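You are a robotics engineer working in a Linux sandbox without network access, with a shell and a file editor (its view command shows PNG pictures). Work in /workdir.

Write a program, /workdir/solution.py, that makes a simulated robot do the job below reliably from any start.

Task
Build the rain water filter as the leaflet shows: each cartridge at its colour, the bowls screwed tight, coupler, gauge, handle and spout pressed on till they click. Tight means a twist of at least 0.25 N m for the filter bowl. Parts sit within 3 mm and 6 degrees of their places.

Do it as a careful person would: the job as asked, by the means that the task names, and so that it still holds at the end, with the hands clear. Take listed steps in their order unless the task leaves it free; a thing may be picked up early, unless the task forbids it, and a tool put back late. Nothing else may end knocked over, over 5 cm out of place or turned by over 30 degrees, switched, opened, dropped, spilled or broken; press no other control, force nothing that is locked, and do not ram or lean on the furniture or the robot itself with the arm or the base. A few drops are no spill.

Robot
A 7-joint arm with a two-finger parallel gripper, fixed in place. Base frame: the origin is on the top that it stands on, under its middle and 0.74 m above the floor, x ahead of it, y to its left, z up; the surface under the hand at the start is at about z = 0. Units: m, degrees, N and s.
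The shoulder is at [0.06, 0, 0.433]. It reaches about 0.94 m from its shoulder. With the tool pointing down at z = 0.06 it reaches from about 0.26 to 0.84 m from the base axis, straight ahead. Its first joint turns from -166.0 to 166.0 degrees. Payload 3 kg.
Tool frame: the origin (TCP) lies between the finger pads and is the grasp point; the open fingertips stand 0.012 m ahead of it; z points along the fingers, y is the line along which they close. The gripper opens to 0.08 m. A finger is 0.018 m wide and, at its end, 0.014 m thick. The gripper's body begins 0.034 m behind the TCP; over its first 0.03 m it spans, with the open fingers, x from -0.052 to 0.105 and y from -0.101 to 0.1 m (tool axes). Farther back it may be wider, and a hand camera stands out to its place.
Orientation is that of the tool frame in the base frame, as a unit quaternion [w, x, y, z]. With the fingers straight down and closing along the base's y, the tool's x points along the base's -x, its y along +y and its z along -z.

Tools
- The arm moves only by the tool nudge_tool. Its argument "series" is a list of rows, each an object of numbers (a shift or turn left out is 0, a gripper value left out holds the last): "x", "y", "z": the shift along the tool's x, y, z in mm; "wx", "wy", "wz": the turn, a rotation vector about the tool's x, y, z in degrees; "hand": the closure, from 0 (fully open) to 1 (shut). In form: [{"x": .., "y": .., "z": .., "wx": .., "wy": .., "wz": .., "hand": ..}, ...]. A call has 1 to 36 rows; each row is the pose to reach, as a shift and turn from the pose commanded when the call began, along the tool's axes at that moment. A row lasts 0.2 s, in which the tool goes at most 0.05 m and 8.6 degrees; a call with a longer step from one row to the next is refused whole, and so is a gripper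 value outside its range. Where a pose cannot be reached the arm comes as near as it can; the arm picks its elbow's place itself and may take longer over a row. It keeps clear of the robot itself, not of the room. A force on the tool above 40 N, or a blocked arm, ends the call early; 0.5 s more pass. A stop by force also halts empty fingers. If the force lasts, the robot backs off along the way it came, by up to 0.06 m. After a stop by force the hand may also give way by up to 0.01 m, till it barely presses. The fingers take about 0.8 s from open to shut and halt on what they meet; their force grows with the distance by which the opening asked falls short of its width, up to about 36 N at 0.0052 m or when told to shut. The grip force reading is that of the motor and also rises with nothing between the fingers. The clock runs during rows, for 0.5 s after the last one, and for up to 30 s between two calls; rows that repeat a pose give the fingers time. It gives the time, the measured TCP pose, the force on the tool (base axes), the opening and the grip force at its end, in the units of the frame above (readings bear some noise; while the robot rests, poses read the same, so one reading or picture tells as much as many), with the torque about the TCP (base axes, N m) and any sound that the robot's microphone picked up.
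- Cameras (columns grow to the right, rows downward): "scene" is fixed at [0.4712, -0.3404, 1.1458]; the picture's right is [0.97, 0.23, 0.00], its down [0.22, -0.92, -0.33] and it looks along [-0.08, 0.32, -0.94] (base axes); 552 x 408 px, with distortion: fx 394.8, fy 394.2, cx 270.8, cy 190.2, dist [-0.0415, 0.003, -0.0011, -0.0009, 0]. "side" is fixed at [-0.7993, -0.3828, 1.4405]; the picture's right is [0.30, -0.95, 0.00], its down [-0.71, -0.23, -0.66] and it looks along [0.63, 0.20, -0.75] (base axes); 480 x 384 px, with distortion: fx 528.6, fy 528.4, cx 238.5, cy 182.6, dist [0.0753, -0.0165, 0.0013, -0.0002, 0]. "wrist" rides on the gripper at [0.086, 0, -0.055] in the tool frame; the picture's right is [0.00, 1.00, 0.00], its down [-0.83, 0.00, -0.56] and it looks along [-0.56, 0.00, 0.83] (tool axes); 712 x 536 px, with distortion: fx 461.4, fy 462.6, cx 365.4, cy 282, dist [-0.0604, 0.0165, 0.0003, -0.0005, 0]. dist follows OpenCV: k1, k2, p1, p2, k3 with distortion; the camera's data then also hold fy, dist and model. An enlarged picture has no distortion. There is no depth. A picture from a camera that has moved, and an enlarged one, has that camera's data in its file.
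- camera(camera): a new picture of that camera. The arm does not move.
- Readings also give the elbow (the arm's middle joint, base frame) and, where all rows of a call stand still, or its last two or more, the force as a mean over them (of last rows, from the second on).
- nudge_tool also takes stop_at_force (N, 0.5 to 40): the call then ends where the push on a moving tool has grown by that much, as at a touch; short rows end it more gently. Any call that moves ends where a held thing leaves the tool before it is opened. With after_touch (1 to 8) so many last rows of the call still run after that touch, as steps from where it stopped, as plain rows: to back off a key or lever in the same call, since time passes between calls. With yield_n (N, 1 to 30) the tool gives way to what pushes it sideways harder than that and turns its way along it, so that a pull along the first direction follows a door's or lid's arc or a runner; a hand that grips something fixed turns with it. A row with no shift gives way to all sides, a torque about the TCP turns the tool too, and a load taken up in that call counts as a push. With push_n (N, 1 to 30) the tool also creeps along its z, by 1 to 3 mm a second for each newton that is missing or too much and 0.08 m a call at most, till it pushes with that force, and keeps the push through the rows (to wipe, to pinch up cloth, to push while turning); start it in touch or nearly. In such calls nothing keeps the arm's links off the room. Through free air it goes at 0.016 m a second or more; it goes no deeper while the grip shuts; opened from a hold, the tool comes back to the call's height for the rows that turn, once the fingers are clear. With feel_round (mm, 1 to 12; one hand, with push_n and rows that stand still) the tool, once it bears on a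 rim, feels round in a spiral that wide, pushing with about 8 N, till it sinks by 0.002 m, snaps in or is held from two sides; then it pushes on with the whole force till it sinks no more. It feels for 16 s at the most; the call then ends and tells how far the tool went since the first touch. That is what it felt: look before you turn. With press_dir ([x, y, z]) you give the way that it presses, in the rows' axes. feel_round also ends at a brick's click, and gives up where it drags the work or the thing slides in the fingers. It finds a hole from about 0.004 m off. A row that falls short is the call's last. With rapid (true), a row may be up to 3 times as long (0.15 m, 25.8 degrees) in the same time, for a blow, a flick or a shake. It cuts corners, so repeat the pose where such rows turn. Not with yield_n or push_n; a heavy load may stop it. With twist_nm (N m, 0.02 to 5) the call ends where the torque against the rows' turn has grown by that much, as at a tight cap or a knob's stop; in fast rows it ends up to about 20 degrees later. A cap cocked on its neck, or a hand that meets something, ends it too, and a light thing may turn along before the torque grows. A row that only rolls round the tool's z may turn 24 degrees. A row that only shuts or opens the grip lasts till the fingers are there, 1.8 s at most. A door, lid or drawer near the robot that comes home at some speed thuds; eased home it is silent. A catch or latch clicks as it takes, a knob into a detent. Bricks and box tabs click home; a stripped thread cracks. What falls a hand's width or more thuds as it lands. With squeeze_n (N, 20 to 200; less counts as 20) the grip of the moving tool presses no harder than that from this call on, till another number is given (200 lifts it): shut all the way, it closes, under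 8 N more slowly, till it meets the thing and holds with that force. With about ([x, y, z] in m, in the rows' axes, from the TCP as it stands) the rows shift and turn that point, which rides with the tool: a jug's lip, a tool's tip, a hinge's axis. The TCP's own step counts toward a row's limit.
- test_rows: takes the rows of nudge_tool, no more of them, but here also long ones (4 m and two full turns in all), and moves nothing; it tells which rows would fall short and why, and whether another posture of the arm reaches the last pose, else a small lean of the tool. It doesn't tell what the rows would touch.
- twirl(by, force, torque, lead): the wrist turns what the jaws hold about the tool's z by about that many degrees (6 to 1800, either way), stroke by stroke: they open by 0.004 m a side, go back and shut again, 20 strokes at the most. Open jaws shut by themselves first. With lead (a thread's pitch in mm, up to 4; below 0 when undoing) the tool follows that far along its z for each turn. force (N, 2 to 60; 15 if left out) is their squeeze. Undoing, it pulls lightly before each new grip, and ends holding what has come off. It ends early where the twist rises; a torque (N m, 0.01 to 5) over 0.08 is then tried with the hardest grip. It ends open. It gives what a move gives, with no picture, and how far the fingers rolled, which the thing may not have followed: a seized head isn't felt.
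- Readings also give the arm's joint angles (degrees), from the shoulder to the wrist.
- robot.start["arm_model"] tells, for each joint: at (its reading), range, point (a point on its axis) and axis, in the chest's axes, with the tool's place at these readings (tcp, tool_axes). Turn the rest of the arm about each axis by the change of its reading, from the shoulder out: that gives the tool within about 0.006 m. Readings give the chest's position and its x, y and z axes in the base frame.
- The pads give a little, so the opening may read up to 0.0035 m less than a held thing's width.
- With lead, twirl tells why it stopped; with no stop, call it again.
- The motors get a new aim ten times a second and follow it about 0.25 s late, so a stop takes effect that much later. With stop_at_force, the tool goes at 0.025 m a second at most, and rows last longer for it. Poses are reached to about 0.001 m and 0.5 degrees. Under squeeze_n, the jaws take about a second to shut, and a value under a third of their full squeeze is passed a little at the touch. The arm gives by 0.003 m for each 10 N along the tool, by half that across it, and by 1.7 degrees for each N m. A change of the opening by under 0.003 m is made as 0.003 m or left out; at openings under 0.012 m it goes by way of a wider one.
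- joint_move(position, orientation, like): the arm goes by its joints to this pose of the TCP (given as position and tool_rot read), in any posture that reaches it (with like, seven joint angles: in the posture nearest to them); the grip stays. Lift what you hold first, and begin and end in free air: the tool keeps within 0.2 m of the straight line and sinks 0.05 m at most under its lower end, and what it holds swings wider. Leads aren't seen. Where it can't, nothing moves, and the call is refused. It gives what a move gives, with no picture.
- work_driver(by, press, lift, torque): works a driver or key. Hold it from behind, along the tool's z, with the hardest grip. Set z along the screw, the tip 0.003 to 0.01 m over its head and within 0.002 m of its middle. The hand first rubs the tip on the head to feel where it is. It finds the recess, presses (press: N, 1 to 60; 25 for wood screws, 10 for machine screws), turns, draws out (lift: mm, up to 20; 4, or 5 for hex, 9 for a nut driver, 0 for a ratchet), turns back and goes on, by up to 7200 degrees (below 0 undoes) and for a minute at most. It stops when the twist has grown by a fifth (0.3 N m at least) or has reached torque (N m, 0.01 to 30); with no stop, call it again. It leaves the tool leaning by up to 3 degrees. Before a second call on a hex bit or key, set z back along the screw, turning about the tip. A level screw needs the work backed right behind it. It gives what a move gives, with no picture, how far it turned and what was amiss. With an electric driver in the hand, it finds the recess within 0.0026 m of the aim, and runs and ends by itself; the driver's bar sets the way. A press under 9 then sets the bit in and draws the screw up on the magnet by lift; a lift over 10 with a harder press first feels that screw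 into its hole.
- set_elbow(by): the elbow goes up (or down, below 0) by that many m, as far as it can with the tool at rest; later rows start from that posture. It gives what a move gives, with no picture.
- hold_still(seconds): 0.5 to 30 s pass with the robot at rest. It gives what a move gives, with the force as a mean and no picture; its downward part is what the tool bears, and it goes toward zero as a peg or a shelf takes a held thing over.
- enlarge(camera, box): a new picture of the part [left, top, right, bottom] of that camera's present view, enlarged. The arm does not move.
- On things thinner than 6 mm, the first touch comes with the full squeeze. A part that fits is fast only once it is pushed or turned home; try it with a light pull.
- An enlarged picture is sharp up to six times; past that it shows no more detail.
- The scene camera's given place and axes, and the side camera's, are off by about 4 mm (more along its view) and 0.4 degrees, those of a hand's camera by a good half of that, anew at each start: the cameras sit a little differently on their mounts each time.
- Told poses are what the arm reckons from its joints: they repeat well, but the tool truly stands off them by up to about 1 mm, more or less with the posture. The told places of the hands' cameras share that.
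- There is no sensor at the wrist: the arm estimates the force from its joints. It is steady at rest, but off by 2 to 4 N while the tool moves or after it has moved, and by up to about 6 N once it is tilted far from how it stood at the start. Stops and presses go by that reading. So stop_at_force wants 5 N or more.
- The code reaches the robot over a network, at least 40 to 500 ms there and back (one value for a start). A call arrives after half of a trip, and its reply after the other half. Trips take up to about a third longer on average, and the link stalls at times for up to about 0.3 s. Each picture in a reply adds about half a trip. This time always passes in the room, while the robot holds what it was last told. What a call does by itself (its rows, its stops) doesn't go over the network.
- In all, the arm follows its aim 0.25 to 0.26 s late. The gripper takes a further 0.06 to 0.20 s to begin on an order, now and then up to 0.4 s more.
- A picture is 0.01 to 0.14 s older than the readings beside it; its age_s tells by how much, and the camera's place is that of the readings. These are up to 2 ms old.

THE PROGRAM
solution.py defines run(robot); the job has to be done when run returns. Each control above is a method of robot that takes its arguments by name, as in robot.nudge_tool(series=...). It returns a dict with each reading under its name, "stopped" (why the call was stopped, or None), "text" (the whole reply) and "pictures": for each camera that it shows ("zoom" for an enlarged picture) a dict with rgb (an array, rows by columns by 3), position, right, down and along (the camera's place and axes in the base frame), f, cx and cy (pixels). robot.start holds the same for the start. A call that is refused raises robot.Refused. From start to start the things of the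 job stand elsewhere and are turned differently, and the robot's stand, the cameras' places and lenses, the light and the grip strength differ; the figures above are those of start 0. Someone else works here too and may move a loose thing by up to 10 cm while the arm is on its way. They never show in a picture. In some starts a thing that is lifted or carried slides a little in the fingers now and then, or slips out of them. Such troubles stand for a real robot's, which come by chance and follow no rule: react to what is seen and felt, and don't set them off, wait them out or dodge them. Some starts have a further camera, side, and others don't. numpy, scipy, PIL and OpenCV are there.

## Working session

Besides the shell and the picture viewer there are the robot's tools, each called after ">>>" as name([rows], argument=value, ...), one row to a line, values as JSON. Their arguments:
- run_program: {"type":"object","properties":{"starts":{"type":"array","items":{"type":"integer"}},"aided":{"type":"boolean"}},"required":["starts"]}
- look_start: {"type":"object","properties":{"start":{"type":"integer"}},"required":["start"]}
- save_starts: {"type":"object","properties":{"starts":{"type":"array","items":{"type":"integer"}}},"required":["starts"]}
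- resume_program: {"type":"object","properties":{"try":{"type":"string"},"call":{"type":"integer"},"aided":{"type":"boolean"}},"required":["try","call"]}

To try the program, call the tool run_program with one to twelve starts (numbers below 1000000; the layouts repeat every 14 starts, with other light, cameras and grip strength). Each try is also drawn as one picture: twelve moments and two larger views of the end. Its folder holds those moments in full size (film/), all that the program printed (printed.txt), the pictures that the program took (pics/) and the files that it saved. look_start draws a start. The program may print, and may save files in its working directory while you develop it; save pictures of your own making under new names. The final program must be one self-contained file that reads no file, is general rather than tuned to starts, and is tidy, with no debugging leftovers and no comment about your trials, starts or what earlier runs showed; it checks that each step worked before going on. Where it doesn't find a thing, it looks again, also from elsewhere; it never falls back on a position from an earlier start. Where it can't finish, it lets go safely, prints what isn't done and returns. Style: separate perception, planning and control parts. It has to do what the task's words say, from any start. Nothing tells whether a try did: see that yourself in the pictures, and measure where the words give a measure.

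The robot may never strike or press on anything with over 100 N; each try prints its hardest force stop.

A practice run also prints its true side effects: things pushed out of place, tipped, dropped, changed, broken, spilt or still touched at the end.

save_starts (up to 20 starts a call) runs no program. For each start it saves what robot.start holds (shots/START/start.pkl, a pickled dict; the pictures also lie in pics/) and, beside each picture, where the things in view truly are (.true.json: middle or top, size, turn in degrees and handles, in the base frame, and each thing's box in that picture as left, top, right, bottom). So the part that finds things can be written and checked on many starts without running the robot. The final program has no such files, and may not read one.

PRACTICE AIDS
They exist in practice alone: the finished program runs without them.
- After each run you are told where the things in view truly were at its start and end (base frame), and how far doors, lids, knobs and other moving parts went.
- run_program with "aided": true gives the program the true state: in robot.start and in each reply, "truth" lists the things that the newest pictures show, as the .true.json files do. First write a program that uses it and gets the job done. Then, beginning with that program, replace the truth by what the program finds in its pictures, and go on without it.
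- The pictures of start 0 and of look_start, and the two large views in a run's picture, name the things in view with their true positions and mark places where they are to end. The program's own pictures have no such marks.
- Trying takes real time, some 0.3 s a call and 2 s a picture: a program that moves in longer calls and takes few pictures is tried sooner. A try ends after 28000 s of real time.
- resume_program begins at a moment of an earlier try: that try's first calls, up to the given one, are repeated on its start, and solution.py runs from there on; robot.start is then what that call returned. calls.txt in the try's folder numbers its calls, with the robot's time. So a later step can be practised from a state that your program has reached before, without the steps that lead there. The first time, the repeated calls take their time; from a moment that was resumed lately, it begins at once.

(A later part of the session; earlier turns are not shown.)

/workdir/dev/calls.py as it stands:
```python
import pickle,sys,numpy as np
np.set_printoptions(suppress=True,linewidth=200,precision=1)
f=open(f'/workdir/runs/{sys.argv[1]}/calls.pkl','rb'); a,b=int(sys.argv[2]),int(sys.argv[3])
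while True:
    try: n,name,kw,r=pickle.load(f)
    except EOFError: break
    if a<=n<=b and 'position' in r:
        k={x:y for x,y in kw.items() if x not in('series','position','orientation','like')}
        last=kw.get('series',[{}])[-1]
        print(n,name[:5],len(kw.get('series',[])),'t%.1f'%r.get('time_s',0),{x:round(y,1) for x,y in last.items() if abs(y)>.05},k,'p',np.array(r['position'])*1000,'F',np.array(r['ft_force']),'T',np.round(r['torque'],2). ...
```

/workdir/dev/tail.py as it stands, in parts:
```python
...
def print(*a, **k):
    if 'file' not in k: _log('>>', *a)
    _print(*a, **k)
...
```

```bash
cd /workdir && sed -n 300,570p src/h_plan.py
```

```text
        some = np.argsort(costs)[:min(24, np.isfinite(costs).sum())]
        if len(some) == 0:
            return None, np.inf
        room = self.arm_room(np.array(traced)[:, some].reshape(-1, 7), np.concatenate([HAND.points(0.04), carried]))
        costs = costs[some] + narrowness(room.reshape(-1, len(some)).min(0), 0.004, 0.008)
        return first[some[costs.argmin()]], costs.min()

    def station(self, grasp, pose, moves=()):
        """The station for a grasp of the part at a pose; its cost is infinite if there is no way to it."""
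        shape, tool = self.part.kind.shape, pose @ grasp.pose
        hand = np.concatenate([fingers(round(1000 * grasp.opening)).points(0.003), HAND.points(0.008)])
        work = [move @ tool for move in moves]
        carried = np.concatenate([fingers(round(1000 * grasp.opening)).corners, grasp.pose.inverse()(shape.points(shape.size / 2))])
        for back in (0.0, 0.04) if len(self.arm.postures(tool, 4.0)) else ():
            aside = tool.ahead(-back)(hand)
            sweep = np.concatenate([aside + Z * lift for lift in (0.004, 0.01, 0.02, 0.035, 0.05)])
            if not grasp.slack and (shape.distance(pose.inverse()(sweep)).min() < 0.0003 or self.space.sunk(aside, 0) > 0):
                continue
            part, lowest = pose(shape.points(0.008)), aside[:, 2].min()
            beneath = self.space.maps[2][self.space.cells(part)].max() if grasp.carries else 0.0
            least = max(0.05, 0.025 + part[:, 2].max() - lowest, 0.025 + beneath - part[:, 2].min())
            ample = max(least + grasp.carries * sag(self.part.kind), self.free_air - lowest, 0.08)
            for rise, cost in ((ample, 0.0), (least, 0.4)):
                station = Station(grasp, pose, back, min(rise, 0.17), work)
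                way = [station.top, station.aside, tool] + (work or [station.above, station.top] * (back > 0))
                station.posture, station.cost = self.best_posture(way, lambda q: cost, carried)
                if station.cost < np.inf:
                    return station
        return Station(grasp, pose)

    def reach(self, some_grasps, poses, moves=()):
        """The cheapest station of one of some grasps at one of some poses of the part, or None."""
        stations = cheapest([Options(self, some_grasps, poses, moves=moves)])
        return stations and stations[0]

    def transfer(self, start, goals, inserting=False, limit=14.0, moves=()):
        """The cheapest transfer of the part from a pose to one of some poses, or None."""
        some = [grasp for grasp in grasps(self.part.kind) if grasp.inserts or not inserting]
        picks = Options(self, some, self.part.kind.alike(start), slack=PICK_SLACK)
        stations = cheapest([picks, Options(self, some, goals, picks.costs.min(1) < np.inf, moves)], limit)
        return stations and Transfer(*stations)

    def free_spots(self, count=3):
        """Places on the table, within easy reach, with the most room about them."""
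        taken = np.uint8(self.space.maps[0] < 0.001)
        outside = np.zeros_like(taken)
        cv2.fillConvexPoly(outside, np.int32(self.space.cells(self.scene.table)[::-1]).T, 1)
        room = cv2.distanceTransform(taken & outside, cv2.DIST_L2, 5)[::5, ::5] * Space.CELL
        spots = np.dstack([*np.indices(room.shape)[::-1] * 5 * Space.CELL + Space.CORNER[:, None, None], 0 * room])
        merit = np.minimum(room, 0.13) - 0.5 * np.abs(np.linalg.norm((spots - self.arm.shoulder)[..., :2], axis=-1) - 0.5)
        merit -= 0.05 * np.linalg.norm(spots - self.part.centre, axis=-1) + (room < self.part.kind.shape.size + 0.01)
        chosen = []
        while len(chosen) < count and merit.max() > -0.5:
            chosen.append(spots.reshape(-1, 3)[merit.argmax()])
            merit[np.linalg.norm(spots - chosen[-1], axis=-1) < 0.12] = -1.0
        return chosen

    def resting(self, rest, spot):
        """The poses in which the part has a certain rest at a spot on the table."""
        kind = self.part.kind
        poses = [Pose(spot, turn(Z, yaw)) @ rest.shifted(-rest.R @ kind.shape.centre * (1, 1, 0)) for yaw in range(0, 360, 20)]
        return [pose @ twin for pose in poses[::2] for twin in kind.twins[::6]] if kind.round and rest.axis[2] < 0.99 else poses

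    def parkings(self):
        """Sets of poses in which the part can be left: in its own hole, or at free spots. The upright ones come first."""
        kind, spots = self.part.kind, self.free_spots()
        if kind in self.scene.sockets:
            yield [[self.scene.sockets[kind] @ Pose(R=turn(Z, yaw)) for yaw in range(0, 360, 20)]]
        for rest in sorted(kind.rests + kind.tipping, key=lambda rest: -rest.axis[2]):
            if spots:
                yield [self.resting(rest, spot) for spot in spots]

    def next_transfer(self, seat, start=None):
        """The transfer to make now, and the cost of all: to the seat, or to a place that leads there."""
        kind, start = self.part.kind, start or self.part.pose
        best = self.transfer(start, kind.alike(seat), True)
        limit = best.cost if best else 24.0
        for parking in self.parkings() if limit > 4.5 else ():
            gain = parking[0][0].axis[2] - start.axis[2]
            for poses in parking if limit > 4.5 and gain > -0.1 else ():
                first = self.transfer(start, poses, limit=limit - 2.5)
                if first:
                    then = self.transfer(first.place.pose, kind.alike(seat), True)
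                    back = not then and self.transfer(seat, poses, True)
                    other = back and self.transfer(start, kind.alike(back.place.pose))
                    first, then = (other, back) if other else (first, then)
                    cost = first.cost + 1.5 + (then.cost if then else 8.0)
                    if cost < limit and (then or gain > 0.1):
                        best, limit = first, cost
                    break
        return best, limit

    def out_of_the_way(self, point, limit):
        """The cheapest transfer that leaves the part farther from a point, as upright as may be; or None."""
        def distance(pose):
            return np.linalg.norm((pose(self.part.kind.shape.centre) - point)[:2])

        for parking in self.parkings():
            least = max(distance(self.part.pose), max(map(distance, parking[0])) - 0.025) + 0.01
            poses = [pose for pose in parking[0] if distance(pose) > least]
            transfer = poses and self.transfer(self.part.pose, poses, limit=limit)
            if transfer:
                return transfer
        return None

    def put_down(self, grasp):
        """A station at which the held part can be left, as upright as may be. At worst it is left to tip over."""
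        held = self.part.kind.on_level(self.part.pose.R)
        for poses in itertools.chain(*self.parkings(), (self.resting(held, spot) for spot in self.free_spots())):
            station = self.reach([grasp], poses)
            if station:
                return station
        return None

    def screwing(self, pose):
        """A station from which the hand turns a bowl clockwise, by as long a stroke as there is room for."""
        best = None
        for stroke in (150, 105, 75, 45, 30):
            moves = [Pose().turned(turn(Z, -angle), pose.p) for angle in range(15, stroke + 1, 15)]
            station = self.reach(BOWL_TURNS, BOWL.alike(pose), moves)
            if station:
                station.cost += station.grasp.cost + 90 / stroke
                best = station if best is None or station.cost < best.cost else best
        return best

    def pushing(self, seat=None):
        """A station from which the shut fingers push the part into the open, so far that it can go on to a seat if given."""
        start, centre = self.part.pose, self.part.centre
        points = start(self.part.kind.shape.points(0.003))
        core, low, top = points - 0.004 * unit(points - centre) + 0.002 * Z, points[:, 2].min(), points[:, 2].max()
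        ways = [length * heading(angle) for length in (0.035, 0.07, 0.11) for angle in range(0, 360, 15)]
        ways = [way for way in ways if self.scene.on_table((centre + way)[None], -0.05)[0]
                and self.space.sunk(core + steps(0 * Z, way, 0.006)[1:, None], 0).max() < 0.001]
        ways.sort(key=lambda way: np.linalg.norm(way) / 4 + self.random.normal(0, 0.002)
                  - self.space.room((points + way + 0.04 * Z)[None], 0.0)[0] - self.space.room((points + way + 0.002 * Z)[None], 0.0)[0])
        tried = 0
        for way in ways:
            along, station = unit(way), None
            for height in steps(low + 0.002, max(top - 0.005, low + 0.002), 0.007):
                behind = centre + along * (((points[points[:, 2] > height - 0.002] - centre) @ along).min() - 0.02)
                poses = [Pose([*behind[:2], height], turn(Z, bearing(way) + yaw)) for yaw in range(0, 360, 15)]
                station = station or self.reach(PUSHES, poses, list(map(Pose, steps(0 * Z, way + 0.009 * along, 0.015)[1:])))
            if station and station.cost < 7:
                if seat is None or self.next_transfer(seat, start.shifted(way))[0]:
                    return station
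                tried += 1
                if tried == 8:
                    break
        return None

    def ways_out(self):
        """Ways on which the part, caged in the coupler, can be drawn over the table to open places, passage by passage."""
        half = 140
        points = self.part.centre * (1, 1, 0) + np.dstack([*np.mgrid[-half:half + 1, -half:half + 1] * Space.CELL,
                                                           np.zeros((2 * half + 1,) * 2)])
        tops = self.space.maps[0][self.space.cells(points)]
        low, middle, high = (ndimage.distance_transform_edt(tops < height).ravel() * Space.CELL for height in (0.003, 0.009, 0.05))
        index, points = np.arange(tops.size).reshape(tops.shape), points.reshape(-1, 3)
        pairs = np.hstack([[index[1:-1, 1:-1].ravel(), np.roll(index, step, (0, 1))[1:-1, 1:-1].ravel()]
                           for step in ((0, 1), (1, 0), (1, 1), (1, -1))])
        room = np.minimum(low - 0.008, middle - 0.018)
        weight = np.where(room < -0.006, 1e4, 1 + 0.12 / np.maximum(room + 0.007, 0.001) ** 0.5 * np.exp(-room / 0.008))
        at_end = 8 * (np.maximum(0.09 - high, 0) + np.maximum(0.015 - room, 0)
                      + np.maximum(0.22 - np.linalg.norm((points - self.arm.shoulder)[:, :2], axis=1), 0))
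        for _ in range(3):
            lengths = np.linalg.norm(np.subtract(*points[pairs]), axis=1) * weight[pairs].mean(0)
            costs, before = dijkstra(coo_matrix((lengths, pairs), (room.size,) * 2), False, room.size // 2, True)
            costs += at_end
            for _ in range(4):
                if costs.min() > 4.0:
                    return
                way = [costs.argmin()]
                costs[np.linalg.norm(points - points[way[0]], axis=1) < 0.03] = np.inf
                while before[way[-1]] >= 0:
                    way.append(before[way[-1]])
                corners = cv2.approxPolyDP(np.float32(points[way[::-1], :2]), 0.002, False)[:, 0]
                yield [np.append(corner - corners[0], 0.0) for corner in corners[1:]]
            weight[np.linalg.norm(points - points[way[-min(18, len(way))]], axis=1) < 0.025] = 1e4

    def raking(self, seat, rake):
        """A transfer of the coupler, with work that cages the part in its bore and draws it to where the hand fits.

        The coupler comes down at the end of the way out, and goes back along that till it is over the part.
        """
        kind, start = self.part.kind, self.part.pose
        points = start(kind.shape.points(0.002))
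        over = Pose(points[points[:, 2] > points[:, 2].max() - 0.002].mean(0) + Z * RAKE_ABOVE)
        for_part, for_rake = (Planner(self.arm, self.scene, one, self.shunned, [other])
                              for one, other in ((self.part, rake), (rake, self.part)))
        for limit, way in itertools.product((4.5, 10.0), for_part.ways_out()):
            if way and for_part.next_transfer(seat, start.shifted(way[-1]))[1] < limit:
                way = way[:-1] + [way[-1] + RAKE_PLAY * unit(way[-1] - ([0 * Z] + way)[-2])]
                back = [shift - way[-1] for a, b in zip([0 * Z] + way, way) for shift in steps(a, b, 0.03)[:-1]]
                shifts = back[::-1] + [shift - Z * (RAKE_ABOVE + RAKE_BELOW) for shift in back + [0 * Z]]
                transfer = for_rake.transfer(rake.pose, rake.kind.alike(over.shifted(way[-1])), True, moves=list(map(Pose, shifts)))
                if transfer:
                    return transfer
        return None

    def viewpoint(self, point, distance, q, seen_from=()):
        """A posture in free air from which the camera sees a point at a distance, and not from near earlier eyes."""
        R = np.array([turn(Z, yaw) @ turn(Y, 180 + pitch) for yaw in range(0, 360, 15) for pitch in (-45, -30, -15, 0, 15)])
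        eyes = point - R @ CAMERA.axis * distance
        p = eyes - R @ CAMERA.p
        sight = point + (eyes - point)[:, None] * np.linspace(0.02 / distance, 1, 40)[:, None]
        costs = 0.5 * self.hand_costs(R, p, JAW_RANGE) + 3.0 * (self.space.sunk(sight, 1) > 0)
        hand = placed(hand_points(), R, p)
        costs[(hand[..., 2].min(1) < self.free_air) | (self.space.room(hand) < 0.024)] = np.inf
        for earlier in seen_from:
            costs += 3 * np.maximum((R @ CAMERA.R[:, 0]) @ earlier.R[:, 0] - 0.2, 0)
        best = (None, 12.0)
        for index in np.argsort(costs)[:60]:
            if costs[index] < best[1]:
                posture, cost = self.best_posture([Pose(p[index], R[index])], lambda other: np.abs(other - q).max(1) / 200)
                best = min(best, (posture, cost + costs[index]), key=lambda pair: pair[1])
        return best[0]

    def room_on_way(self, q, carried):
        """The room of the arm, the hand and what it carries (points in the tool's frame), and their lowest height."""
        origins, rotations = self.arm.frames(q)
        points = placed(carried, rotations[:, -1], origins[:, -1])
        return np.minimum(self.space.room(points), self.arm_room(q, carried[::7])), points[..., 2].min(1)

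    def route(self, start, goal, carried, direct=True):
        """Postures that lead to a goal through free air, or None: two trees grow from its ends till they meet."""
        ends = np.array([start, goal])
        end_room, end_height = self.room_on_way(ends, carried)
        dearest = max(5.0, 1.3 * self.posture_costs(ends).max())

        def free(a, b):
            q = np.linspace(a, b, 2 + int(np.abs(b - a).max() / 3))[1:]
            away = np.abs(q[:, None] - ends).max(2)
            room, height = self.room_on_way(q, carried)
            return ((room >= np.minimum((0.6 * end_room + 0.0007 * np.maximum(away - 6, 0)).min(1), 0.024)).all()
                    and (height >= np.minimum((end_height - 0.01 + 0.002 * away).min(1), self.free_air)).all()
                    and self.posture_costs(q).max() <= dearest)

        def grow(tree, target, strides):
            way = min(tree, key=lambda way: np.linalg.norm(way[-1] - target))
            for _ in range(strides):
                step = (target - way[-1]) / max(np.linalg.norm(target - way[-1]) / self.random.uniform(8, 50), 1.0)
                if not step.any() or not free(way[-1], way[-1] + step):
                    break
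                way = way + [way[-1] + step]
                tree.append(way)
            return way

        if direct and free(start, goal):
            return [goal]
        trees = [[ends[0]]], [[ends[1]]]
        for attempt in range(600):
            target = ends[0] + (ends[1] - ends[0]) * np.clip(self.random.uniform(-0.5, 1.5), 0, 1)
            target[1:4] += (np.array([5, 0, 100]) - target[1:4]) * self.random.random()
            own = grow(trees[attempt % 2], target + self.random.normal(size=7) * (5 + attempt / 10), 3)
            other = grow(trees[1 - attempt % 2], own[-1], 20)
            if np.allclose(own[-1], other[-1]):
                way, stops = (own + other[-2::-1])[::-1 if attempt % 2 else 1], [0]
                while stops[-1] < len(way) - 1:
                    last = len(way) - 1 if direct or len(stops) > 1 else len(way) // 2
                    stops.append(next((index for index in range(last, stops[-1] + 1, -1)
                                       if free(way[stops[-1]], way[index])), stops[-1] + 1))
                return [way[index] for index in stops[1:]]
        return None


@functools.cache
def hand_points():
    return np.concatenate([HAND.points(0.015), fingers(80).points(0.012), fingers(20).points(0.012)])
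```

```bash
cd /workdir && cat runs/038_start68/log.txt | grep -n -i -E "spout|stopped|in the way|taken|bowl" | tail -120 | cut -c1-220; grep -n -i "force" runs/038_start68/calls.txt | head -5; head -3 runs/038_start68/calls.txt | cut -c1-300
```

```text
352:1035 2393 find_parts missing ['bowl', 'coupler', 'gauge', 'handle', 'spout', 'strainer']
353:1052 2461 find_parts missing ['bowl', 'coupler', 'gauge', 'handle', 'spout', 'strainer']
355:1054 2485 study spout [ 142. -316.   86.] doubt True shade 0.00
358:1054 2488 find_parts missing ['bowl', 'coupler']
362:1064 2518 find_parts missing ['bowl', 'coupler', 'gauge', 'handle', 'spout', 'strainer']
365:1067 2548 find_parts missing ['bowl', 'handle', 'spout', 'strainer']
367:1076 2582 find_parts missing ['bowl', 'gauge', 'handle', 'spout', 'strainer']
368:1083 2617 find_parts missing ['bowl', 'gauge', 'handle', 'spout', 'strainer']
369:1090 2638 find_parts missing ['bowl', 'gauge', 'handle', 'spout', 'strainer']
370:1094 2643 find_parts missing ['bowl', 'coupler', 'gauge', 'handle', 'spout', 'strainer']
372:1096 2652 study spout [ 110. -274.   86.] doubt True shade 0.00
373:1096 2656 find_parts missing ['bowl', 'coupler', 'gauge', 'handle']
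375:1108 2689 find_parts missing ['bowl', 'gauge', 'handle']
377:1121 2722 find_parts missing ['bowl', 'gauge', 'handle', 'strainer']
378:1131 2755 find_parts missing ['bowl', 'gauge', 'handle', 'strainer']
379:1144 2781 find_parts missing ['bowl', 'gauge', 'handle', 'strainer']
381:1162 2808 study bowl [783. 414.  29.] doubt True shade 0.00
382:1162 2812 find_parts missing ['bowl', 'handle', 'strainer']
383:1179 2843 study bowl [829. 252.  29.] doubt True shade 0.00
384:1179 2847 find_parts missing ['bowl', 'handle', 'strainer']
387:1198 2883 fit_held bowl 0.27 d [38.5 -3.2  6.9] [ 0.9 11.5 -2. ]
388:1200 2890 fit_held bowl 0.23 d [43.3 -2.5 13.7] [ 0.8  8.3 -1.6]
389:1202 2894 nudge_tool STOP stopped in row 11: the force on the tool changed by as much as was ask None F [0.2, 0.8, 1.9] p [0.3817, 0.3544, 0.0353]
390:1202 2894 >> bowl 2: the place for it is taken
391:1203 2898 ===== bowl 2 [778 MB]
392:1221 2959 find_parts missing ['bowl', 'gauge', 'handle', 'spout', 'strainer']
393:1241 3029 find_parts missing ['bowl', 'gauge', 'handle', 'spout', 'strainer']
394:1251 3076 find_parts missing ['bowl', 'gauge', 'handle', 'spout', 'strainer']
395:1256 3101 find_parts missing ['bowl', 'gauge', 'handle', 'spout', 'strainer']
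396:1263 3136 find_parts missing ['bowl', 'gauge', 'handle', 'spout', 'strainer']
399:1270 3165 find_parts missing ['bowl', 'handle', 'spout']
406:1287 3218 find_parts missing ['bowl', 'spout']
411:1301 3261 find_parts missing ['bowl', 'gauge', 'spout', 'strainer']
412:1307 3288 find_parts missing ['bowl', 'coupler', 'gauge', 'spout', 'strainer']
413:1309 3310 find_parts missing ['bowl', 'coupler', 'gauge', 'spout', 'strainer']
415:1311 3333 find_parts missing ['bowl', 'coupler', 'spout', 'strainer']
417:1315 3347 find_parts missing ['bowl', 'coupler', 'gauge', 'spout', 'strainer']
418:1317 3350 find_parts missing ['bowl', 'coupler', 'gauge', 'spout', 'strainer']
419:1319 3354 find_parts missing ['bowl', 'coupler', 'gauge', 'spout', 'strainer']
420:1321 3368 find_parts missing ['bowl', 'coupler', 'gauge', 'spout', 'strainer']
421:1323 3384 study spout [768. 120.   9.] doubt True shade 0.00
422:1323 3388 find_parts missing ['bowl', 'coupler', 'gauge', 'strainer']
423:1342 3452 find_parts missing ['bowl', 'coupler', 'gauge', 'handle', 'spout', 'strainer']
424:1357 3520 find_parts missing ['bowl', 'coupler', 'gauge', 'handle', 'spout', 'strainer']
428:1369 3572 find_parts missing ['bowl', 'coupler', 'gauge', 'handle', 'spout', 'strainer']
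429:1372 3595 find_parts missing ['bowl', 'coupler', 'gauge', 'handle', 'spout', 'strainer']
430:1380 3634 find_parts missing ['bowl', 'coupler', 'gauge', 'handle', 'spout', 'strainer']
432:1382 3656 find_parts missing ['bowl', 'coupler', 'gauge', 'handle', 'spout']
435:1393 3686 find_parts missing ['bowl', 'coupler', 'gauge', 'spout']
440:1406 3717 study spout [ 116. -309.   86.] doubt True shade 0.00
441:1406 3720 find_parts missing ['bowl', 'gauge']
442:1409 3730 find_again spout None
443:1414 3745 find_parts missing ['bowl', 'coupler', 'gauge', 'handle', 'spout']
448:1432 3778 find_parts missing ['bowl', 'coupler', 'gauge', 'handle', 'spout']
451:1444 3809 find_parts missing ['bowl', 'gauge', 'handle', 'spout']
453:1458 3836 find_parts missing ['bowl', 'gauge', 'handle', 'spout']
455:1473 3872 find_parts missing ['bowl', 'gauge', 'handle', 'spout']
459:1496 3910 find_parts missing ['bowl', 'gauge', 'handle', 'spout']
460:1509 3932 find_parts missing ['bowl', 'gauge', 'handle', 'spout']
461:1523 3965 find_parts missing ['bowl', 'gauge', 'handle', 'spout']
466:1543 3997 fit_held bowl 0.17 d [42.2 -1.4 19.2] [ 0.3  3.5 -0.7]
467:1545 4008 fit_held bowl 0.19 d [42.4 -2.4 22.6] [ 0.9 -0.3 -1.4]
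468:1547 4013 nudge_tool STOP stopped in row 19: the force on the tool changed by as much as was ask None F [-0.4, 0.2, 1.4] p [0.1416, -0.4766, 0.0278]
472:1574 4041 study bowl [  96. -438.   29.] doubt False shade 0.00
473:1574 4041 study bowl [830. 252.  29.] doubt True shade 0.00
476:1574 4046 study spout [ 116. -309.   85.] doubt False shade 0.00
478:1574 4048 study bowl [783. 415.  29.] doubt True shade 0.00
480:1579 4055 find_again bowl [888.6 275.1  30.3] d [-1.4 -1.5  0.3] tilt 91
481:1579 4055 study bowl [828. 252.  29.] doubt False shade 0.00
484:1587 4064 find_again bowl [742.1 464.   30.3] d [-0.8 -2.1  1. ] tilt 91
485:1587 4064 study bowl [783. 414.  29.] doubt False shade 0.00
487:1591 4067 find_again bowl [887.1 274.8  30.2] d [-1.5 -0.3 -0.2] tilt 90
488:1593 4069 find_again bowl [887.2 274.9  29.9] d [ 0.1  0.1 -0.2] tilt 90
491:1601 4082 fit_held bowl 0.70 d [-2.7 -0.5  1.9] [0.1 0.8 0.3]
493:1603 4088 fit_held bowl 0.76 d [ 0.2 -0.1 -0. ] [0.  0.  0.1]
495:1605 4094 nudge_tool STOP stopped in row 28: the force on the tool changed by as much as was ask None F [0.6, 0.3, -0.3] p [0.3837, 0.076, 0.1683]
498:1613 4103 height_at bowl 4.8
520:1646 4179 nudge_tool STOP stopped in row 3: the torque grew by the amount asked; the commanded p None F [-1.1, -1.2, 2.6] p [0.3784, 0.0745, 0.1582]
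528:1654 4188 height_at bowl -0.5
529:1654 4188 ===== bowl 1 [808 MB]
531:1659 4192 find_again bowl [742.3 463.4  29.5] d [ 0.2 -0.5 -0.7] tilt 91
532:1661 4194 find_again bowl [742.7 463.2  29.7] d [ 0.4 -0.3  0.2] tilt 91
533:1662 4196 nudge_tool STOP stopped in row 13: the force on the tool changed by as much as was ask None F [-0.9, -0.6, 1.1] p [0.7805, 0.4042, 0.0375]
534:1662 4196 >> bowl 1: something is in the way
535:1663 4199 ===== bowl 1 [808 MB]
537:1667 4203 find_again bowl [743.8 463.8  30. ] d [1.2 0.6 0.3] tilt 91
538:1669 4209 find_again bowl [743.7 463.8  30.1] d [-0.2  0.   0.2] tilt 91
541:1678 4226 fit_held bowl 0.60 d [ 0.9 -0.5 -0.2] [ 0.2 -0.5  0. ]
543:1680 4232 fit_held bowl 0.64 d [ 1.6  0.3 -1.1] [-0.1 -0.  -0.1]
545:1682 4235 fit_held bowl 0.61 d [ 0.1 -0.2  0.5] [ 0.1 -0.2  0. ]
547:1684 4241 nudge_tool STOP stopped in row 29: the force on the tool changed by as much as was ask None F [1.5, -0.1, 6.2] p [0.4536, 0.1397, 0.166]
550:1692 4249 height_at bowl None
552:1696 4252 height_at bowl 7.4
574:1730 4315 nudge_tool STOP stopped in row 2: the torque grew by the amount asked; the commanded p None F [-1.5, -0.2, -1.1] p [0.4456, 0.1416, 0.1582]
580:1736 4321 height_at bowl -0.5
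581:1736 4321 ===== bowl 3 [808 MB]
583:1742 4327 find_again bowl [  44.9 -398.2   30.6] d [-0.1 -0.5  0.3] tilt 91
584:1744 4329 find_again bowl [  45.2 -398.    30.2] d [ 0.3  0.2 -0.4] tilt 90
587:1752 4344 fit_held bowl 0.52 d [ 0.6 -0.7  1.4] [ 0.2  0.  -0.2]
589:1754 4352 fit_held bowl 0.59 d [-0.2 -0.4  0.1] [ 0.1  0.2 -0.1]
591:1756 4358 nudge_tool STOP stopped in row 27: the force on the tool changed by as much as was ask None F [-1.6, -1.2, 4.9] p [0.312, 0.0042, 0.1676]
594:1761 4365 height_at bowl None
596:1763 4367 height_at bowl 8.3
624:1805 4455 nudge_tool STOP stopped in row 15: the torque grew by the amount asked; the commanded  None F [2.4, -1.1, -1.0] p [0.3119, 0.0084, 0.1578]
631:1812 4465 height_at bowl -0.4
642:1834 4509 nudge_tool STOP stopped in row 20: the force on the tool changed by as much as was ask None F [-2.3, -0.7, 1.4] p [0.5254, 0.1817, 0.0884]
656:1867 4589 nudge_tool STOP stopped in row 34: the force on the tool changed by as much as was ask None F [-1.5, 0.0, 0.7] p [0.5254, 0.1819, 0.0943]
670:1901 4640 nudge_tool STOP stopped in row 18: the force on the tool changed by as much as was ask None F [-0.8, 0.3, 1.0] p [0.2007, -0.4831, 0.0365]
680:1923 4679 nudge_tool STOP stopped in row 24: the force on the tool changed by as much as was ask None F [-0.1, -1.1, 0.3] p [0.4856, 0.221, 0.0771]
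685:1932 4690 ===== spout [808 MB]
687:1936 4730 >> spout: the arm was stopped on its way
688:1936 4730 ===== spout [808 MB]
691:1958 4750 find_again spout [ 134.7 -289.1    7. ] d [0.  1.2 0.1] tilt 0
692:1960 4752 find_again spout [ 134.7 -289.     6.9] d [ 0.1  0.1 -0.1] tilt 0
695:1970 4768 fit_held spout 0.52 d [-2.4  2.2 -3.1] [ 0.7 -3.7 -1.1]
697:1972 4775 fit_held spout 0.67 d [ 1.8 -1.   1.6] [0.9 1.  0. ]
699:1974 4779 fit_held spout 0.65 d [ 0.   0.2 -0.9] [ 0.  -0.1  0. ]
701:1976 4785 nudge_tool STOP stopped in row 27: the force on the tool changed by as much as was ask None F [0.9, -1.1, 2.9] p [0.2343, -0.0464, 0.1338]
705:1983 4793 height_at spout -1.1
722:2007 4836 nudge_tool STOP stopped in row 19: the force on the tool changed by as much as was ask None F [-0.2, 1.0, 3.4] p [0.2836, -0.0706, 0.0836]
1 1.6 s nudge_tool
2 4.2 s joint_move
3 6.4 s joint_move
```

```bash
cd /workdir && cat dev/build.py; cat dev/tail.py 2>/dev/null | head -120; ls dev
```

```text
"""build.py final | dev [until=NAME] [resume=runs/X/state_N.pkl] [extra=file]"""
import pickle,sys,glob,base64,re
o=dict(a.split('=',1) for a in sys.argv[2:]); s=''.join(open(f).read().rstrip('\n')+'\n\n\n' for f in sorted(glob.glob('/workdir/src/*.py'))).rstrip('\n')+'\n'
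if sys.argv[1]=='dev':
    r=(int(re.search(r'state_(\d+)',o['resume']).group(1)),base64.b64encode(open(o['resume'],'rb').read()).decode(),base64.b64encode(pickle.dumps({k:v for k,v in pickle.load(open('/workdir/shots/5/start.pkl','rb')).items() if k in('arm_model','chest position')})).decode()) if 'resume' in o else None
    s+=open('/workdir/dev/tail.py').read()+'UNTIL=%r\nRESUME=%r\n'%(o.get('until'),r)+(open(o['extra']).read() if 'extra' in o else '')
open('/workdir/solution.py','w').write(s); compile(s,'s','exec')


# ---- development only ----
import pickle, io, time, traceback, base64, sys
np.set_printoptions(suppress=True, linewidth=200, precision=4)
_NAMED = {k.name: k for k in list(globals().values()) if isinstance(k, Kind)}
_NAMED.update({"seat " + s.name: s for step in LEAFLET for s in step})
_NAMED.update({k: v for k, v in list(globals().items()) if isinstance(v, type) and v.__module__ == Pose.__module__})
_IDS = {id(v): k for k, v in _NAMED.items()}
class _P(pickle.Pickler):
    def persistent_id(s, o): return _IDS.get(id(o))
class _U(pickle.Unpickler):
    def persistent_load(s, k): return _NAMED[k]
def _dumps(o):
    f = io.BytesIO(); _P(f).dump(o); return f.getvalue()
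def _loads(b): return _U(io.BytesIO(b)).load()
class Spy:
    def __init__(s, robot, first=0): s.robot = robot; s.Refused = robot.Refused; s.n = first; s.start = robot.start; s.f = open('calls.pkl', 'wb'); s.t0 = time.time()
    def __getattr__(s, name):
        def f(**kw):
            s.n += 1
            try: r = getattr(s.robot, name)(**kw)
            except s.Refused as e:
                pickle.dump((s.n, name, kw, {'refused': str(e)}), s.f); _log('refused', name, str(e)[:80]); raise
            q = dict(r)
            if name == 'enlarge':
                z = dict(r['pictures']['zoom']); z['rgb'] = cv2.imencode('.png', z['rgb'])[1].tobytes(); q['pictures'] = {'zoom': z}
            pickle.dump((s.n, name, kw, q), s.f); s.f.flush()
            if r.get('stopped') or r.get('heard'): _log(name, 'STOP', str(r.get('stopped'))[:70], r.get('heard'), 'F', r.get('ft_force'), 'p', r.get('position'))
            return r
        return f
_S = {}
def _log(*a):
    if 'spy' in _S: print('%4d %4.0f' % (_S['spy'].n, time.time() - _S['spy'].t0), *a, file=_S['log'], flush=True)
_print = print
def print(*a, **k):
    if 'file' not in k: _log('>>', *a)
    _print(*a, **k)
def _trace(owner, name, show):
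    inner = owner[name] if isinstance(owner, dict) else getattr(owner, name)
    def f(*a, **k):
        r = inner(*a, **k)
        try: _log(name, show(r, *a, **k))
        except Exception as e: _log(name, 'show failed', e)
        return r
    owner.__setitem__(name, f) if isinstance(owner, dict) else setattr(owner, name, f)
def _d(a, b):
    d = a.inverse() @ b; return '%s %s' % ((d.p * 1000).round(1), rotation_vector(d.R).round(1))
def _st(s): return s and 'cost %.1f tilt %.0f w %.0f pitch %.0f p %s q %s' % (s.cost, angle_between(s.tool.axis, -Z), s.grasp.width * 1000, s.grasp.pitch, (s.tool.p * 1000).round(), s.posture.round())
_trace(globals(), 'fit_held', lambda r, v, p, t: '%s %.2f d %s %s' % (p.kind.name, r.support, ((r.pose.p - p.pose.p) @ t.R * 1000).round(1), (rotation_vector(r.pose.R @ p.pose.R.T) @ t.R).round(1)))
_trace(Scene, 'correction', lambda r, s, v, t, p, h=None: '%s %s %s' % (t.kind.name, ((r(p) - p) * 1000).round(2), rotation_vector(r.R).round(2)))
_trace(Scene, 'find_again', lambda r, s, v, p, th: '%s %s' % (p.kind.name, r and '%s d %s tilt %.0f' % ((r.p * 1000).round(1), ((r.p - p.pose.p) * 1000).round(1), angle_between(r.axis, Z))))
_trace(Scene, 'calibrate', lambda r, s, *a: _d(Pose(), r) + ' manifold %s %.2f' % (s.manifold.pose.p, bearing(s.manifold.pose.R[:, 0])))
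_trace(Scene, 'find_parts', lambda r, s, v: 'missing %s' % [k.name for k in s.missing()])
_trace(Scene, 'height_at', lambda r, s, v, p, *a: '%s %s' % (p.kind.name, r and round(r * 1000, 1)))
_trace(Scene, 'study', lambda r, s, v, t: '%s %s doubt %s shade %.2f' % (t.kind.name, (t.centre * 1000).round(), t.doubtful, t.shade))
_trace(Hand, 'twist', lambda r, s, st, ax, a, *b, **k: '%.0f %s Tz %.2f F %s off %s' % (a, r, s.reading['torque'][2], s.force, ((s.tool.p - ax)[:2] * 1000).round(1)))
_trace(Worker, 'enter', lambda r, s, st: _st(st))
_trace(Hand, 'shut', lambda r, s, *a: 'gap %.1f force %s' % (s.gap * 1000, s.reading['grip_force']))
_trace(Hand, 'press', lambda r, s, free, limit, floor, *a: 'limit %s load %s over floor %.1f' % (limit, (s.force - free).round(1), (s.tool.p[2] - floor) * 1000))
_look = Worker.look
def _look2(s):
    v = _look(s); pickle.dump((s.hand.robot.n, _dumps(_state(s))), _S['looks']); _S['looks'].flush(); return v
Worker.look = _look2
def _state(job): return {k: v for k, v in job.__dict__.items() if k != 'hand'}
_attempt = Job.attempt
def _attempt2(s, name, *a):
    import resource; _log('=====', name, '[%d MB]' % (resource.getrusage(0).ru_maxrss // 1024)); open('state_%04d.pkl' % s.hand.robot.n, 'wb').write(_dumps(_state(s)))
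    if UNTIL and name.startswith(UNTIL): s.finish = lambda: None; raise SystemExit
    return _attempt(s, name, *a)
Job.attempt = _attempt2
_init = Job.__init__
def _init2(s, robot):
    if RESUME: robot.start = dict(_loads(base64.b64decode(RESUME[2])), **robot.start)
    _init(s, robot)
    if RESUME: s.__dict__.update(_loads(base64.b64decode(RESUME[1]))); s.hand.call('hold_still', seconds=0.5)
Job.__init__ = _init2
_run = run
def run(robot):
    _S.update(spy=Spy(robot, RESUME[0] if RESUME else 0), log=open('log.txt', 'w'), looks=open('looks.pkl', 'wb'))
    try: _run(_S['spy'])
    except SystemExit: pass
    except Exception: print(traceback.format_exc()[-900:])
    _log('end')
build.py
bundle.py
calls.py
ed.py
exp_head.py
exp_lib.py
explore_lib.py
fk_test.py
heldset.py
kin0.py
lib.py
lm.py
mk.sh
mont.py
ortho.py
scene0.pkl
scene1.pkl
scene10.pkl
scene11.pkl
scene12.pkl
scene2.pkl
scene3.pkl
scene4.pkl
scene5.pkl
scene6.pkl
scene7.pkl
scene8.pkl
scene9.pkl
spy.py
t1.py
t2.py
t3.py
t4.py
t5.py
t6.py
tail.py
```

```bash
cd /workdir && python dev/calls.py 038_start68 1928 1960 90; sed -n 683,692p runs/038_start68/log.txt | cut -c1-250; ls runs/038_start68/state_19*
```

```text
1928 nudge 8 t4558.3 {'x': 0.4, 'y': 1.2, 'z': -6.9} {} p [485.7 221.   75.9] F [ 0.7 -2.   7.3] T [0.16, -0.19, 0.01] gap 38.9  
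1929 nudge 4 t4559.7 {'x': 0.2, 'y': -0.1, 'z': -2.5} {} p [485.7 221.   75.9] F [ 1.9  1.1 -0.1] T [0.19, -0.24, -0.01] gap 38.9  
1930 nudge 1 t4560.8 {'hand': 0.4} {} p [484.8 220.2  75.4] F [ 0.  -0.6  0.4] T [0.12, -0.09, 0.1] gap 51.8  
1931 nudge 10 t4565.3 {'x': 0.5, 'y': 0.1, 'z': -87.0} {'stop_at_force': 25.0} p [484.3 219.9 162.4] F [-0.8 -0.5 -0.7] T [0.08, -0.24, -0.19] gap 51.8  
1933 nudge 1 t4593.0 {'hand': 0.8} {} p [484.4 219.9 162.3] F [-0.8 -0.5 -0.8] T [0.08, -0.23, -0.18] gap 18.7  
1934 joint 0 t4594.9 {} {} p [636.9  91.1 318.7] F [-3.2 -0.6  1.2] T [0.18, -0.42, 0.22] gap 18.7  
1935 joint 0 t4596.5 {} {} p [ 491.2 -118.1  195.4] F [ 0.1  0.2 -0.2] T [0.12, 0.14, 0.24] gap 18.7 the force on the tool passed its limit at 52 N (the readings are from after the stop); the 
1936 nudge 6 t4599.3 {'x': 21.7, 'y': 3.3, 'z': -44.9} {'stop_at_force': 25.0} p [ 492.  -117.6  245. ] F [-1.2  0.4  0.1] T [0.04, -0.11, 0.26] gap 18.7  
1937 joint 0 t4601.3 {} {} p [455.3 176.3 321.3] F [-0.1 -0.8 -0.5] T [0.2, -0.08, 0.26] gap 18.7  
1938 joint 0 t4603.2 {} {} p [256.7 354.7 401.4] F [ 0.6  0.2 -0.2] T [0.09, 0.01, 0.07] gap 18.7  
1939 joint 0 t4605.2 {} {} p [-59.1 443.7 687.8] F [0.5 1.2 0.3] T [0.13, 0.13, -0.01] gap 18.7  
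1941 joint 0 t4607.5 {} {} p [ 78.1 448.6 699.8] F [-0.1 -0.1  0.7] T [0.07, 0.06, -0.05] gap 18.7  
1942 joint 0 t4609.4 {} {} p [217.1 431.5 687.4] F [ 0.1  2.4 -0.5] T [-0.07, 0.14, -0.14] gap 18.7  
1944 joint 0 t4611.4 {} {} p [436.5 262.6 687.8] F [-4.2  1.7  0.1] T [-0.17, -0.16, 0.0] gap 18.7  
1946 joint 0 t4613.5 {} {} p [519.4  -0.1 687.5] F [-0.2  0.5 -0.5] T [-0.05, 0.1, 0.14] gap 18.7  
1948 joint 0 t4615.4 {} {} p [ 436.2 -263.9  687.4] F [-2.3  1.   0.8] T [-0.07, -0.21, 0.17] gap 18.7  
1950 joint 0 t4617.9 {} {} p [ 217.1 -431.9  687.8] F [-2.2 -0.2 -1.2] T [-0.12, -0.28, 0.29] gap 18.7  
1952 joint 0 t4620.0 {} {} p [ -59.4 -443.6  688.2] F [-0.1  0.3 -0.6] T [0.04, -0.1, 0.23] gap 18.7  
1954 joint 0 t4623.1 {} {} p [  64.2 -453.   462.3] F [-0.9 -0.8 -0.2] T [0.07, -0.08, 0.09] gap 18.7  
1955 joint 0 t4625.1 {} {} p [ 147.9 -361.6  298.1] F [-0.8  1.1 -0.7] T [0.03, -0.1, 0.18] gap 18.7  
1956 joint 0 t4627.2 {} {} p [ 142.7 -287.9  245.1] F [ 0.1  0.4 -0.7] T [0.08, 0.1, 0.04] gap 18.7  
1959 nudge 9 t4630.9 {'x': -45.9, 'y': 0.9, 'z': 25.8, 'wx': -0.1, 'wz': 0.1} {'stop_at_force': 11.0} p [ 143.3 -286.8  193. ] F [-0.2 -0.4  0.3] T [0.29, 0.08, -0.07] gap 18.7  
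1932 4690 correction manifold [0. 0. 0.] [0. 0. 0.]
1932 4690 height_at gauge 1.1
1932 4690 ===== spout [808 MB]
1935 4729 joint_move STOP the force on the tool passed its limit at 52 N (the readings are from  None F [0.1, 0.2, -0.2] p [0.4912, -0.1181, 0.1954]
1936 4730 >> spout: the arm was stopped on its way
1936 4730 ===== spout [808 MB]
1953 4745 find_parts missing []
1957 4749 enter cost 1.7 tilt 60 w 10 pitch 60 p [ 143. -288.   97.] q [ 19.   2. -65. 158. -52.  70. -21.]
1958 4750 find_again spout [ 134.7 -289.1    7. ] d [0.  1.2 0.1] tilt 0
1960 4752 find_again spout [ 134.7 -289.     6.9] d [ 0.1  0.1 -0.1] tilt 0
runs/038_start68/state_1932.pkl
runs/038_start68/state_1936.pkl
runs/038_start68/state_1983.pkl
```

View /workdir/runs/038_start68/film.png

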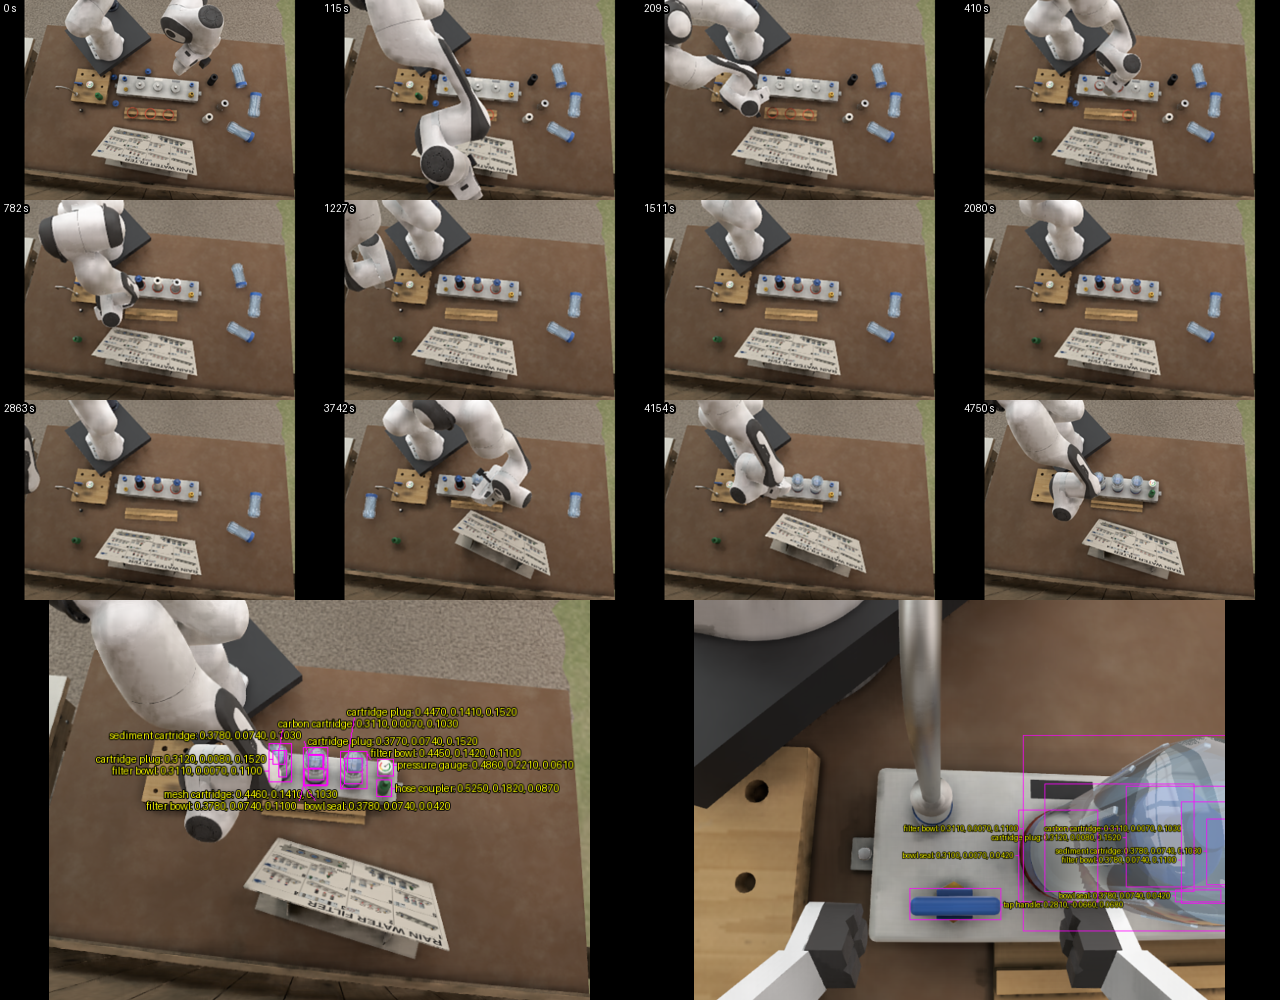

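```bash
cd /workdir && python - <<'E'
import pickle,re,numpy as np
f=open('runs/038_start68/calls.pkl','rb')
while True:
    try: n,name,kw,r=pickle.load(f)
    except EOFError: break
    s=r.get('stopped') or ''
    if 'limit' in s or 'block' in s: print(n,name,r['time_s'],r['position'],s[:200])
E
sed -n 300,351p runs/038_start68/log.txt | cut -c1-200; ls runs/038_start68/film; ls runs/038_start68/
```

```text
1281 joint_move 2954.6 [0.6323, -0.0749, 0.2869] the force on the tool passed its limit at 129 N (the readings are from after the stop); the commanded pose is now the measured one
1935 joint_move 4596.5 [0.4912, -0.1181, 0.1954] the force on the tool passed its limit at 52 N (the readings are from after the stop); the commanded pose is now the measured one
 835 1792 find_parts missing ['bowl', 'gauge']
 841 1804 refused joint_move it found no way there; nothing moved
 845 1811 find_again strainer None
 845 1811 find_again handle None
 846 1812 refused joint_move it found no way there; nothing moved
 849 1815 refused joint_move it found no way there; nothing moved
 854 1822 study handle [  91. -244.   41.] doubt True shade 0.00
 854 1822 study strainer [ 212. -322.   14.] doubt True shade 0.00
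 854 1828 find_parts missing ['bowl', 'coupler', 'gauge']
 856 1834 find_again handle None
 856 1834 find_again strainer None
 858 1838 study strainer [ 213. -322.   14.] doubt True shade 0.00
 858 1841 find_parts missing ['bowl', 'coupler', 'gauge', 'handle']
 861 1847 find_again strainer None
 864 1862 find_parts missing ['bowl', 'coupler', 'gauge', 'handle', 'strainer']
 867 1869 refused joint_move it found no way there; nothing moved
 872 1874 refused joint_move it found no way there; nothing moved
 877 1885 study gauge [909. 278.  20.] doubt True shade 0.00
 877 1885 study strainer [872. 258.   9.] doubt True shade 0.00
 877 1887 find_parts missing ['bowl', 'coupler', 'handle']
 880 1895 refused joint_move it found no way there; nothing moved
 886 1902 refused joint_move it found no way there; nothing moved
 891 1908 find_again strainer None
 894 1919 find_parts missing ['bowl', 'coupler', 'handle', 'strainer']
 904 1945 find_parts missing ['bowl', 'coupler', 'handle', 'strainer']
 919 1980 find_parts missing ['bowl', 'coupler', 'gauge', 'handle', 'strainer']
 930 2001 find_parts missing ['bowl', 'coupler', 'gauge', 'handle', 'strainer']
 933 2005 refused joint_move it found no way there; nothing moved
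 939 2012 refused joint_move it found no way there; nothing moved
 945 2017 enter cost 0.5 tilt 32 w 59 pitch 58 p [ 326. -396.   28.] q [-59.  33.  -2. 113.  12.  66.  11.]
 946 2020 fit_held bowl 0.32 d [46.2  4.1 14.1] [-0.9  8.3  2. ]
 947 2024 nudge_tool STOP stopped in row 18: the force on the tool changed by as much as was ask None F [0.0, -0.4, -0.2] p [0.3259, -0.3969, 0.0516]
 947 2024 >> bowl 3: something is in the way
 948 2028 ===== bowl 2 [772 MB]
 966 2083 find_parts missing ['bowl', 'coupler', 'gauge', 'handle', 'spout', 'strainer']
 972 2124 find_parts missing ['bowl', 'coupler', 'gauge', 'handle', 'spout', 'strainer']
 975 2134 study coupler [ 333. -429.   36.] doubt True shade 0.00
 975 2149 find_parts missing ['bowl', 'gauge', 'handle', 'spout', 'strainer']
 980 2169 refused joint_move it found no way there; nothing moved
 992 2202 find_parts missing ['bowl', 'gauge', 'handle', 'spout', 'strainer']
 999 2231 find_parts missing ['bowl', 'gauge', 'handle', 'spout', 'strainer']
1005 2262 find_parts missing ['bowl', 'gauge', 'handle', 'spout', 'strainer']
1010 2279 find_parts missing ['bowl', 'gauge', 'handle', 'spout', 'strainer']
1015 2297 find_parts missing ['bowl', 'gauge', 'handle', 'spout', 'strainer']
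1020 2321 find_parts missing ['bowl', 'coupler', 'gauge', 'handle', 'spout', 'strainer']
1022 2346 find_parts missing ['bowl', 'coupler', 'gauge', 'handle', 'spout', 'strainer']
1024 2356 find_parts missing ['bowl', 'coupler', 'gauge', 'handle', 'spout', 'strainer']
1026 2359 find_parts missing ['bowl', 'coupler', 'gauge', 'handle', 'spout', 'strainer']
1028 2363 find_parts missing ['bowl', 'coupler', 'gauge', 'handle', 'spout', 'strainer']
1030 2371 study bowl [779. 412.  29.] doubt True shade 0.00
1030 2380 find_parts missing ['bowl', 'coupler', 'gauge', 'handle', 'spout', 'strainer']
1032 2389 find_again bowl None
00_0s.png
01_115s.png
02_209s.png
03_410s.png
04_782s.png
05_1227s.png
06_1511s.png
07_2080s.png
08_2863s.png
09_3742s.png
10_4154s.png
11_4750s.png
calls.pkl
calls.txt
film
film.png
log.txt
looks.pkl
pics
printed.txt
solution.py
state_0000.pkl
state_0063.pkl
state_0108.pkl
state_0159.pkl
state_0204.pkl
state_0249.pkl
state_0274.pkl
state_0299.pkl
state_0324.pkl
state_0361.pkl
state_0395.pkl
state_0434.pkl
state_0450.pkl
state_0455.pkl
state_0464.pkl
state_0475.pkl
state_0948.pkl
state_1203.pkl
state_1654.pkl
state_1663.pkl
state_1736.pkl
state_1812.pkl
state_1845.pkl
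state_1876.pkl
state_1932.pkl
state_1936.pkl
state_1983.pkl
state_2018.pkl
```

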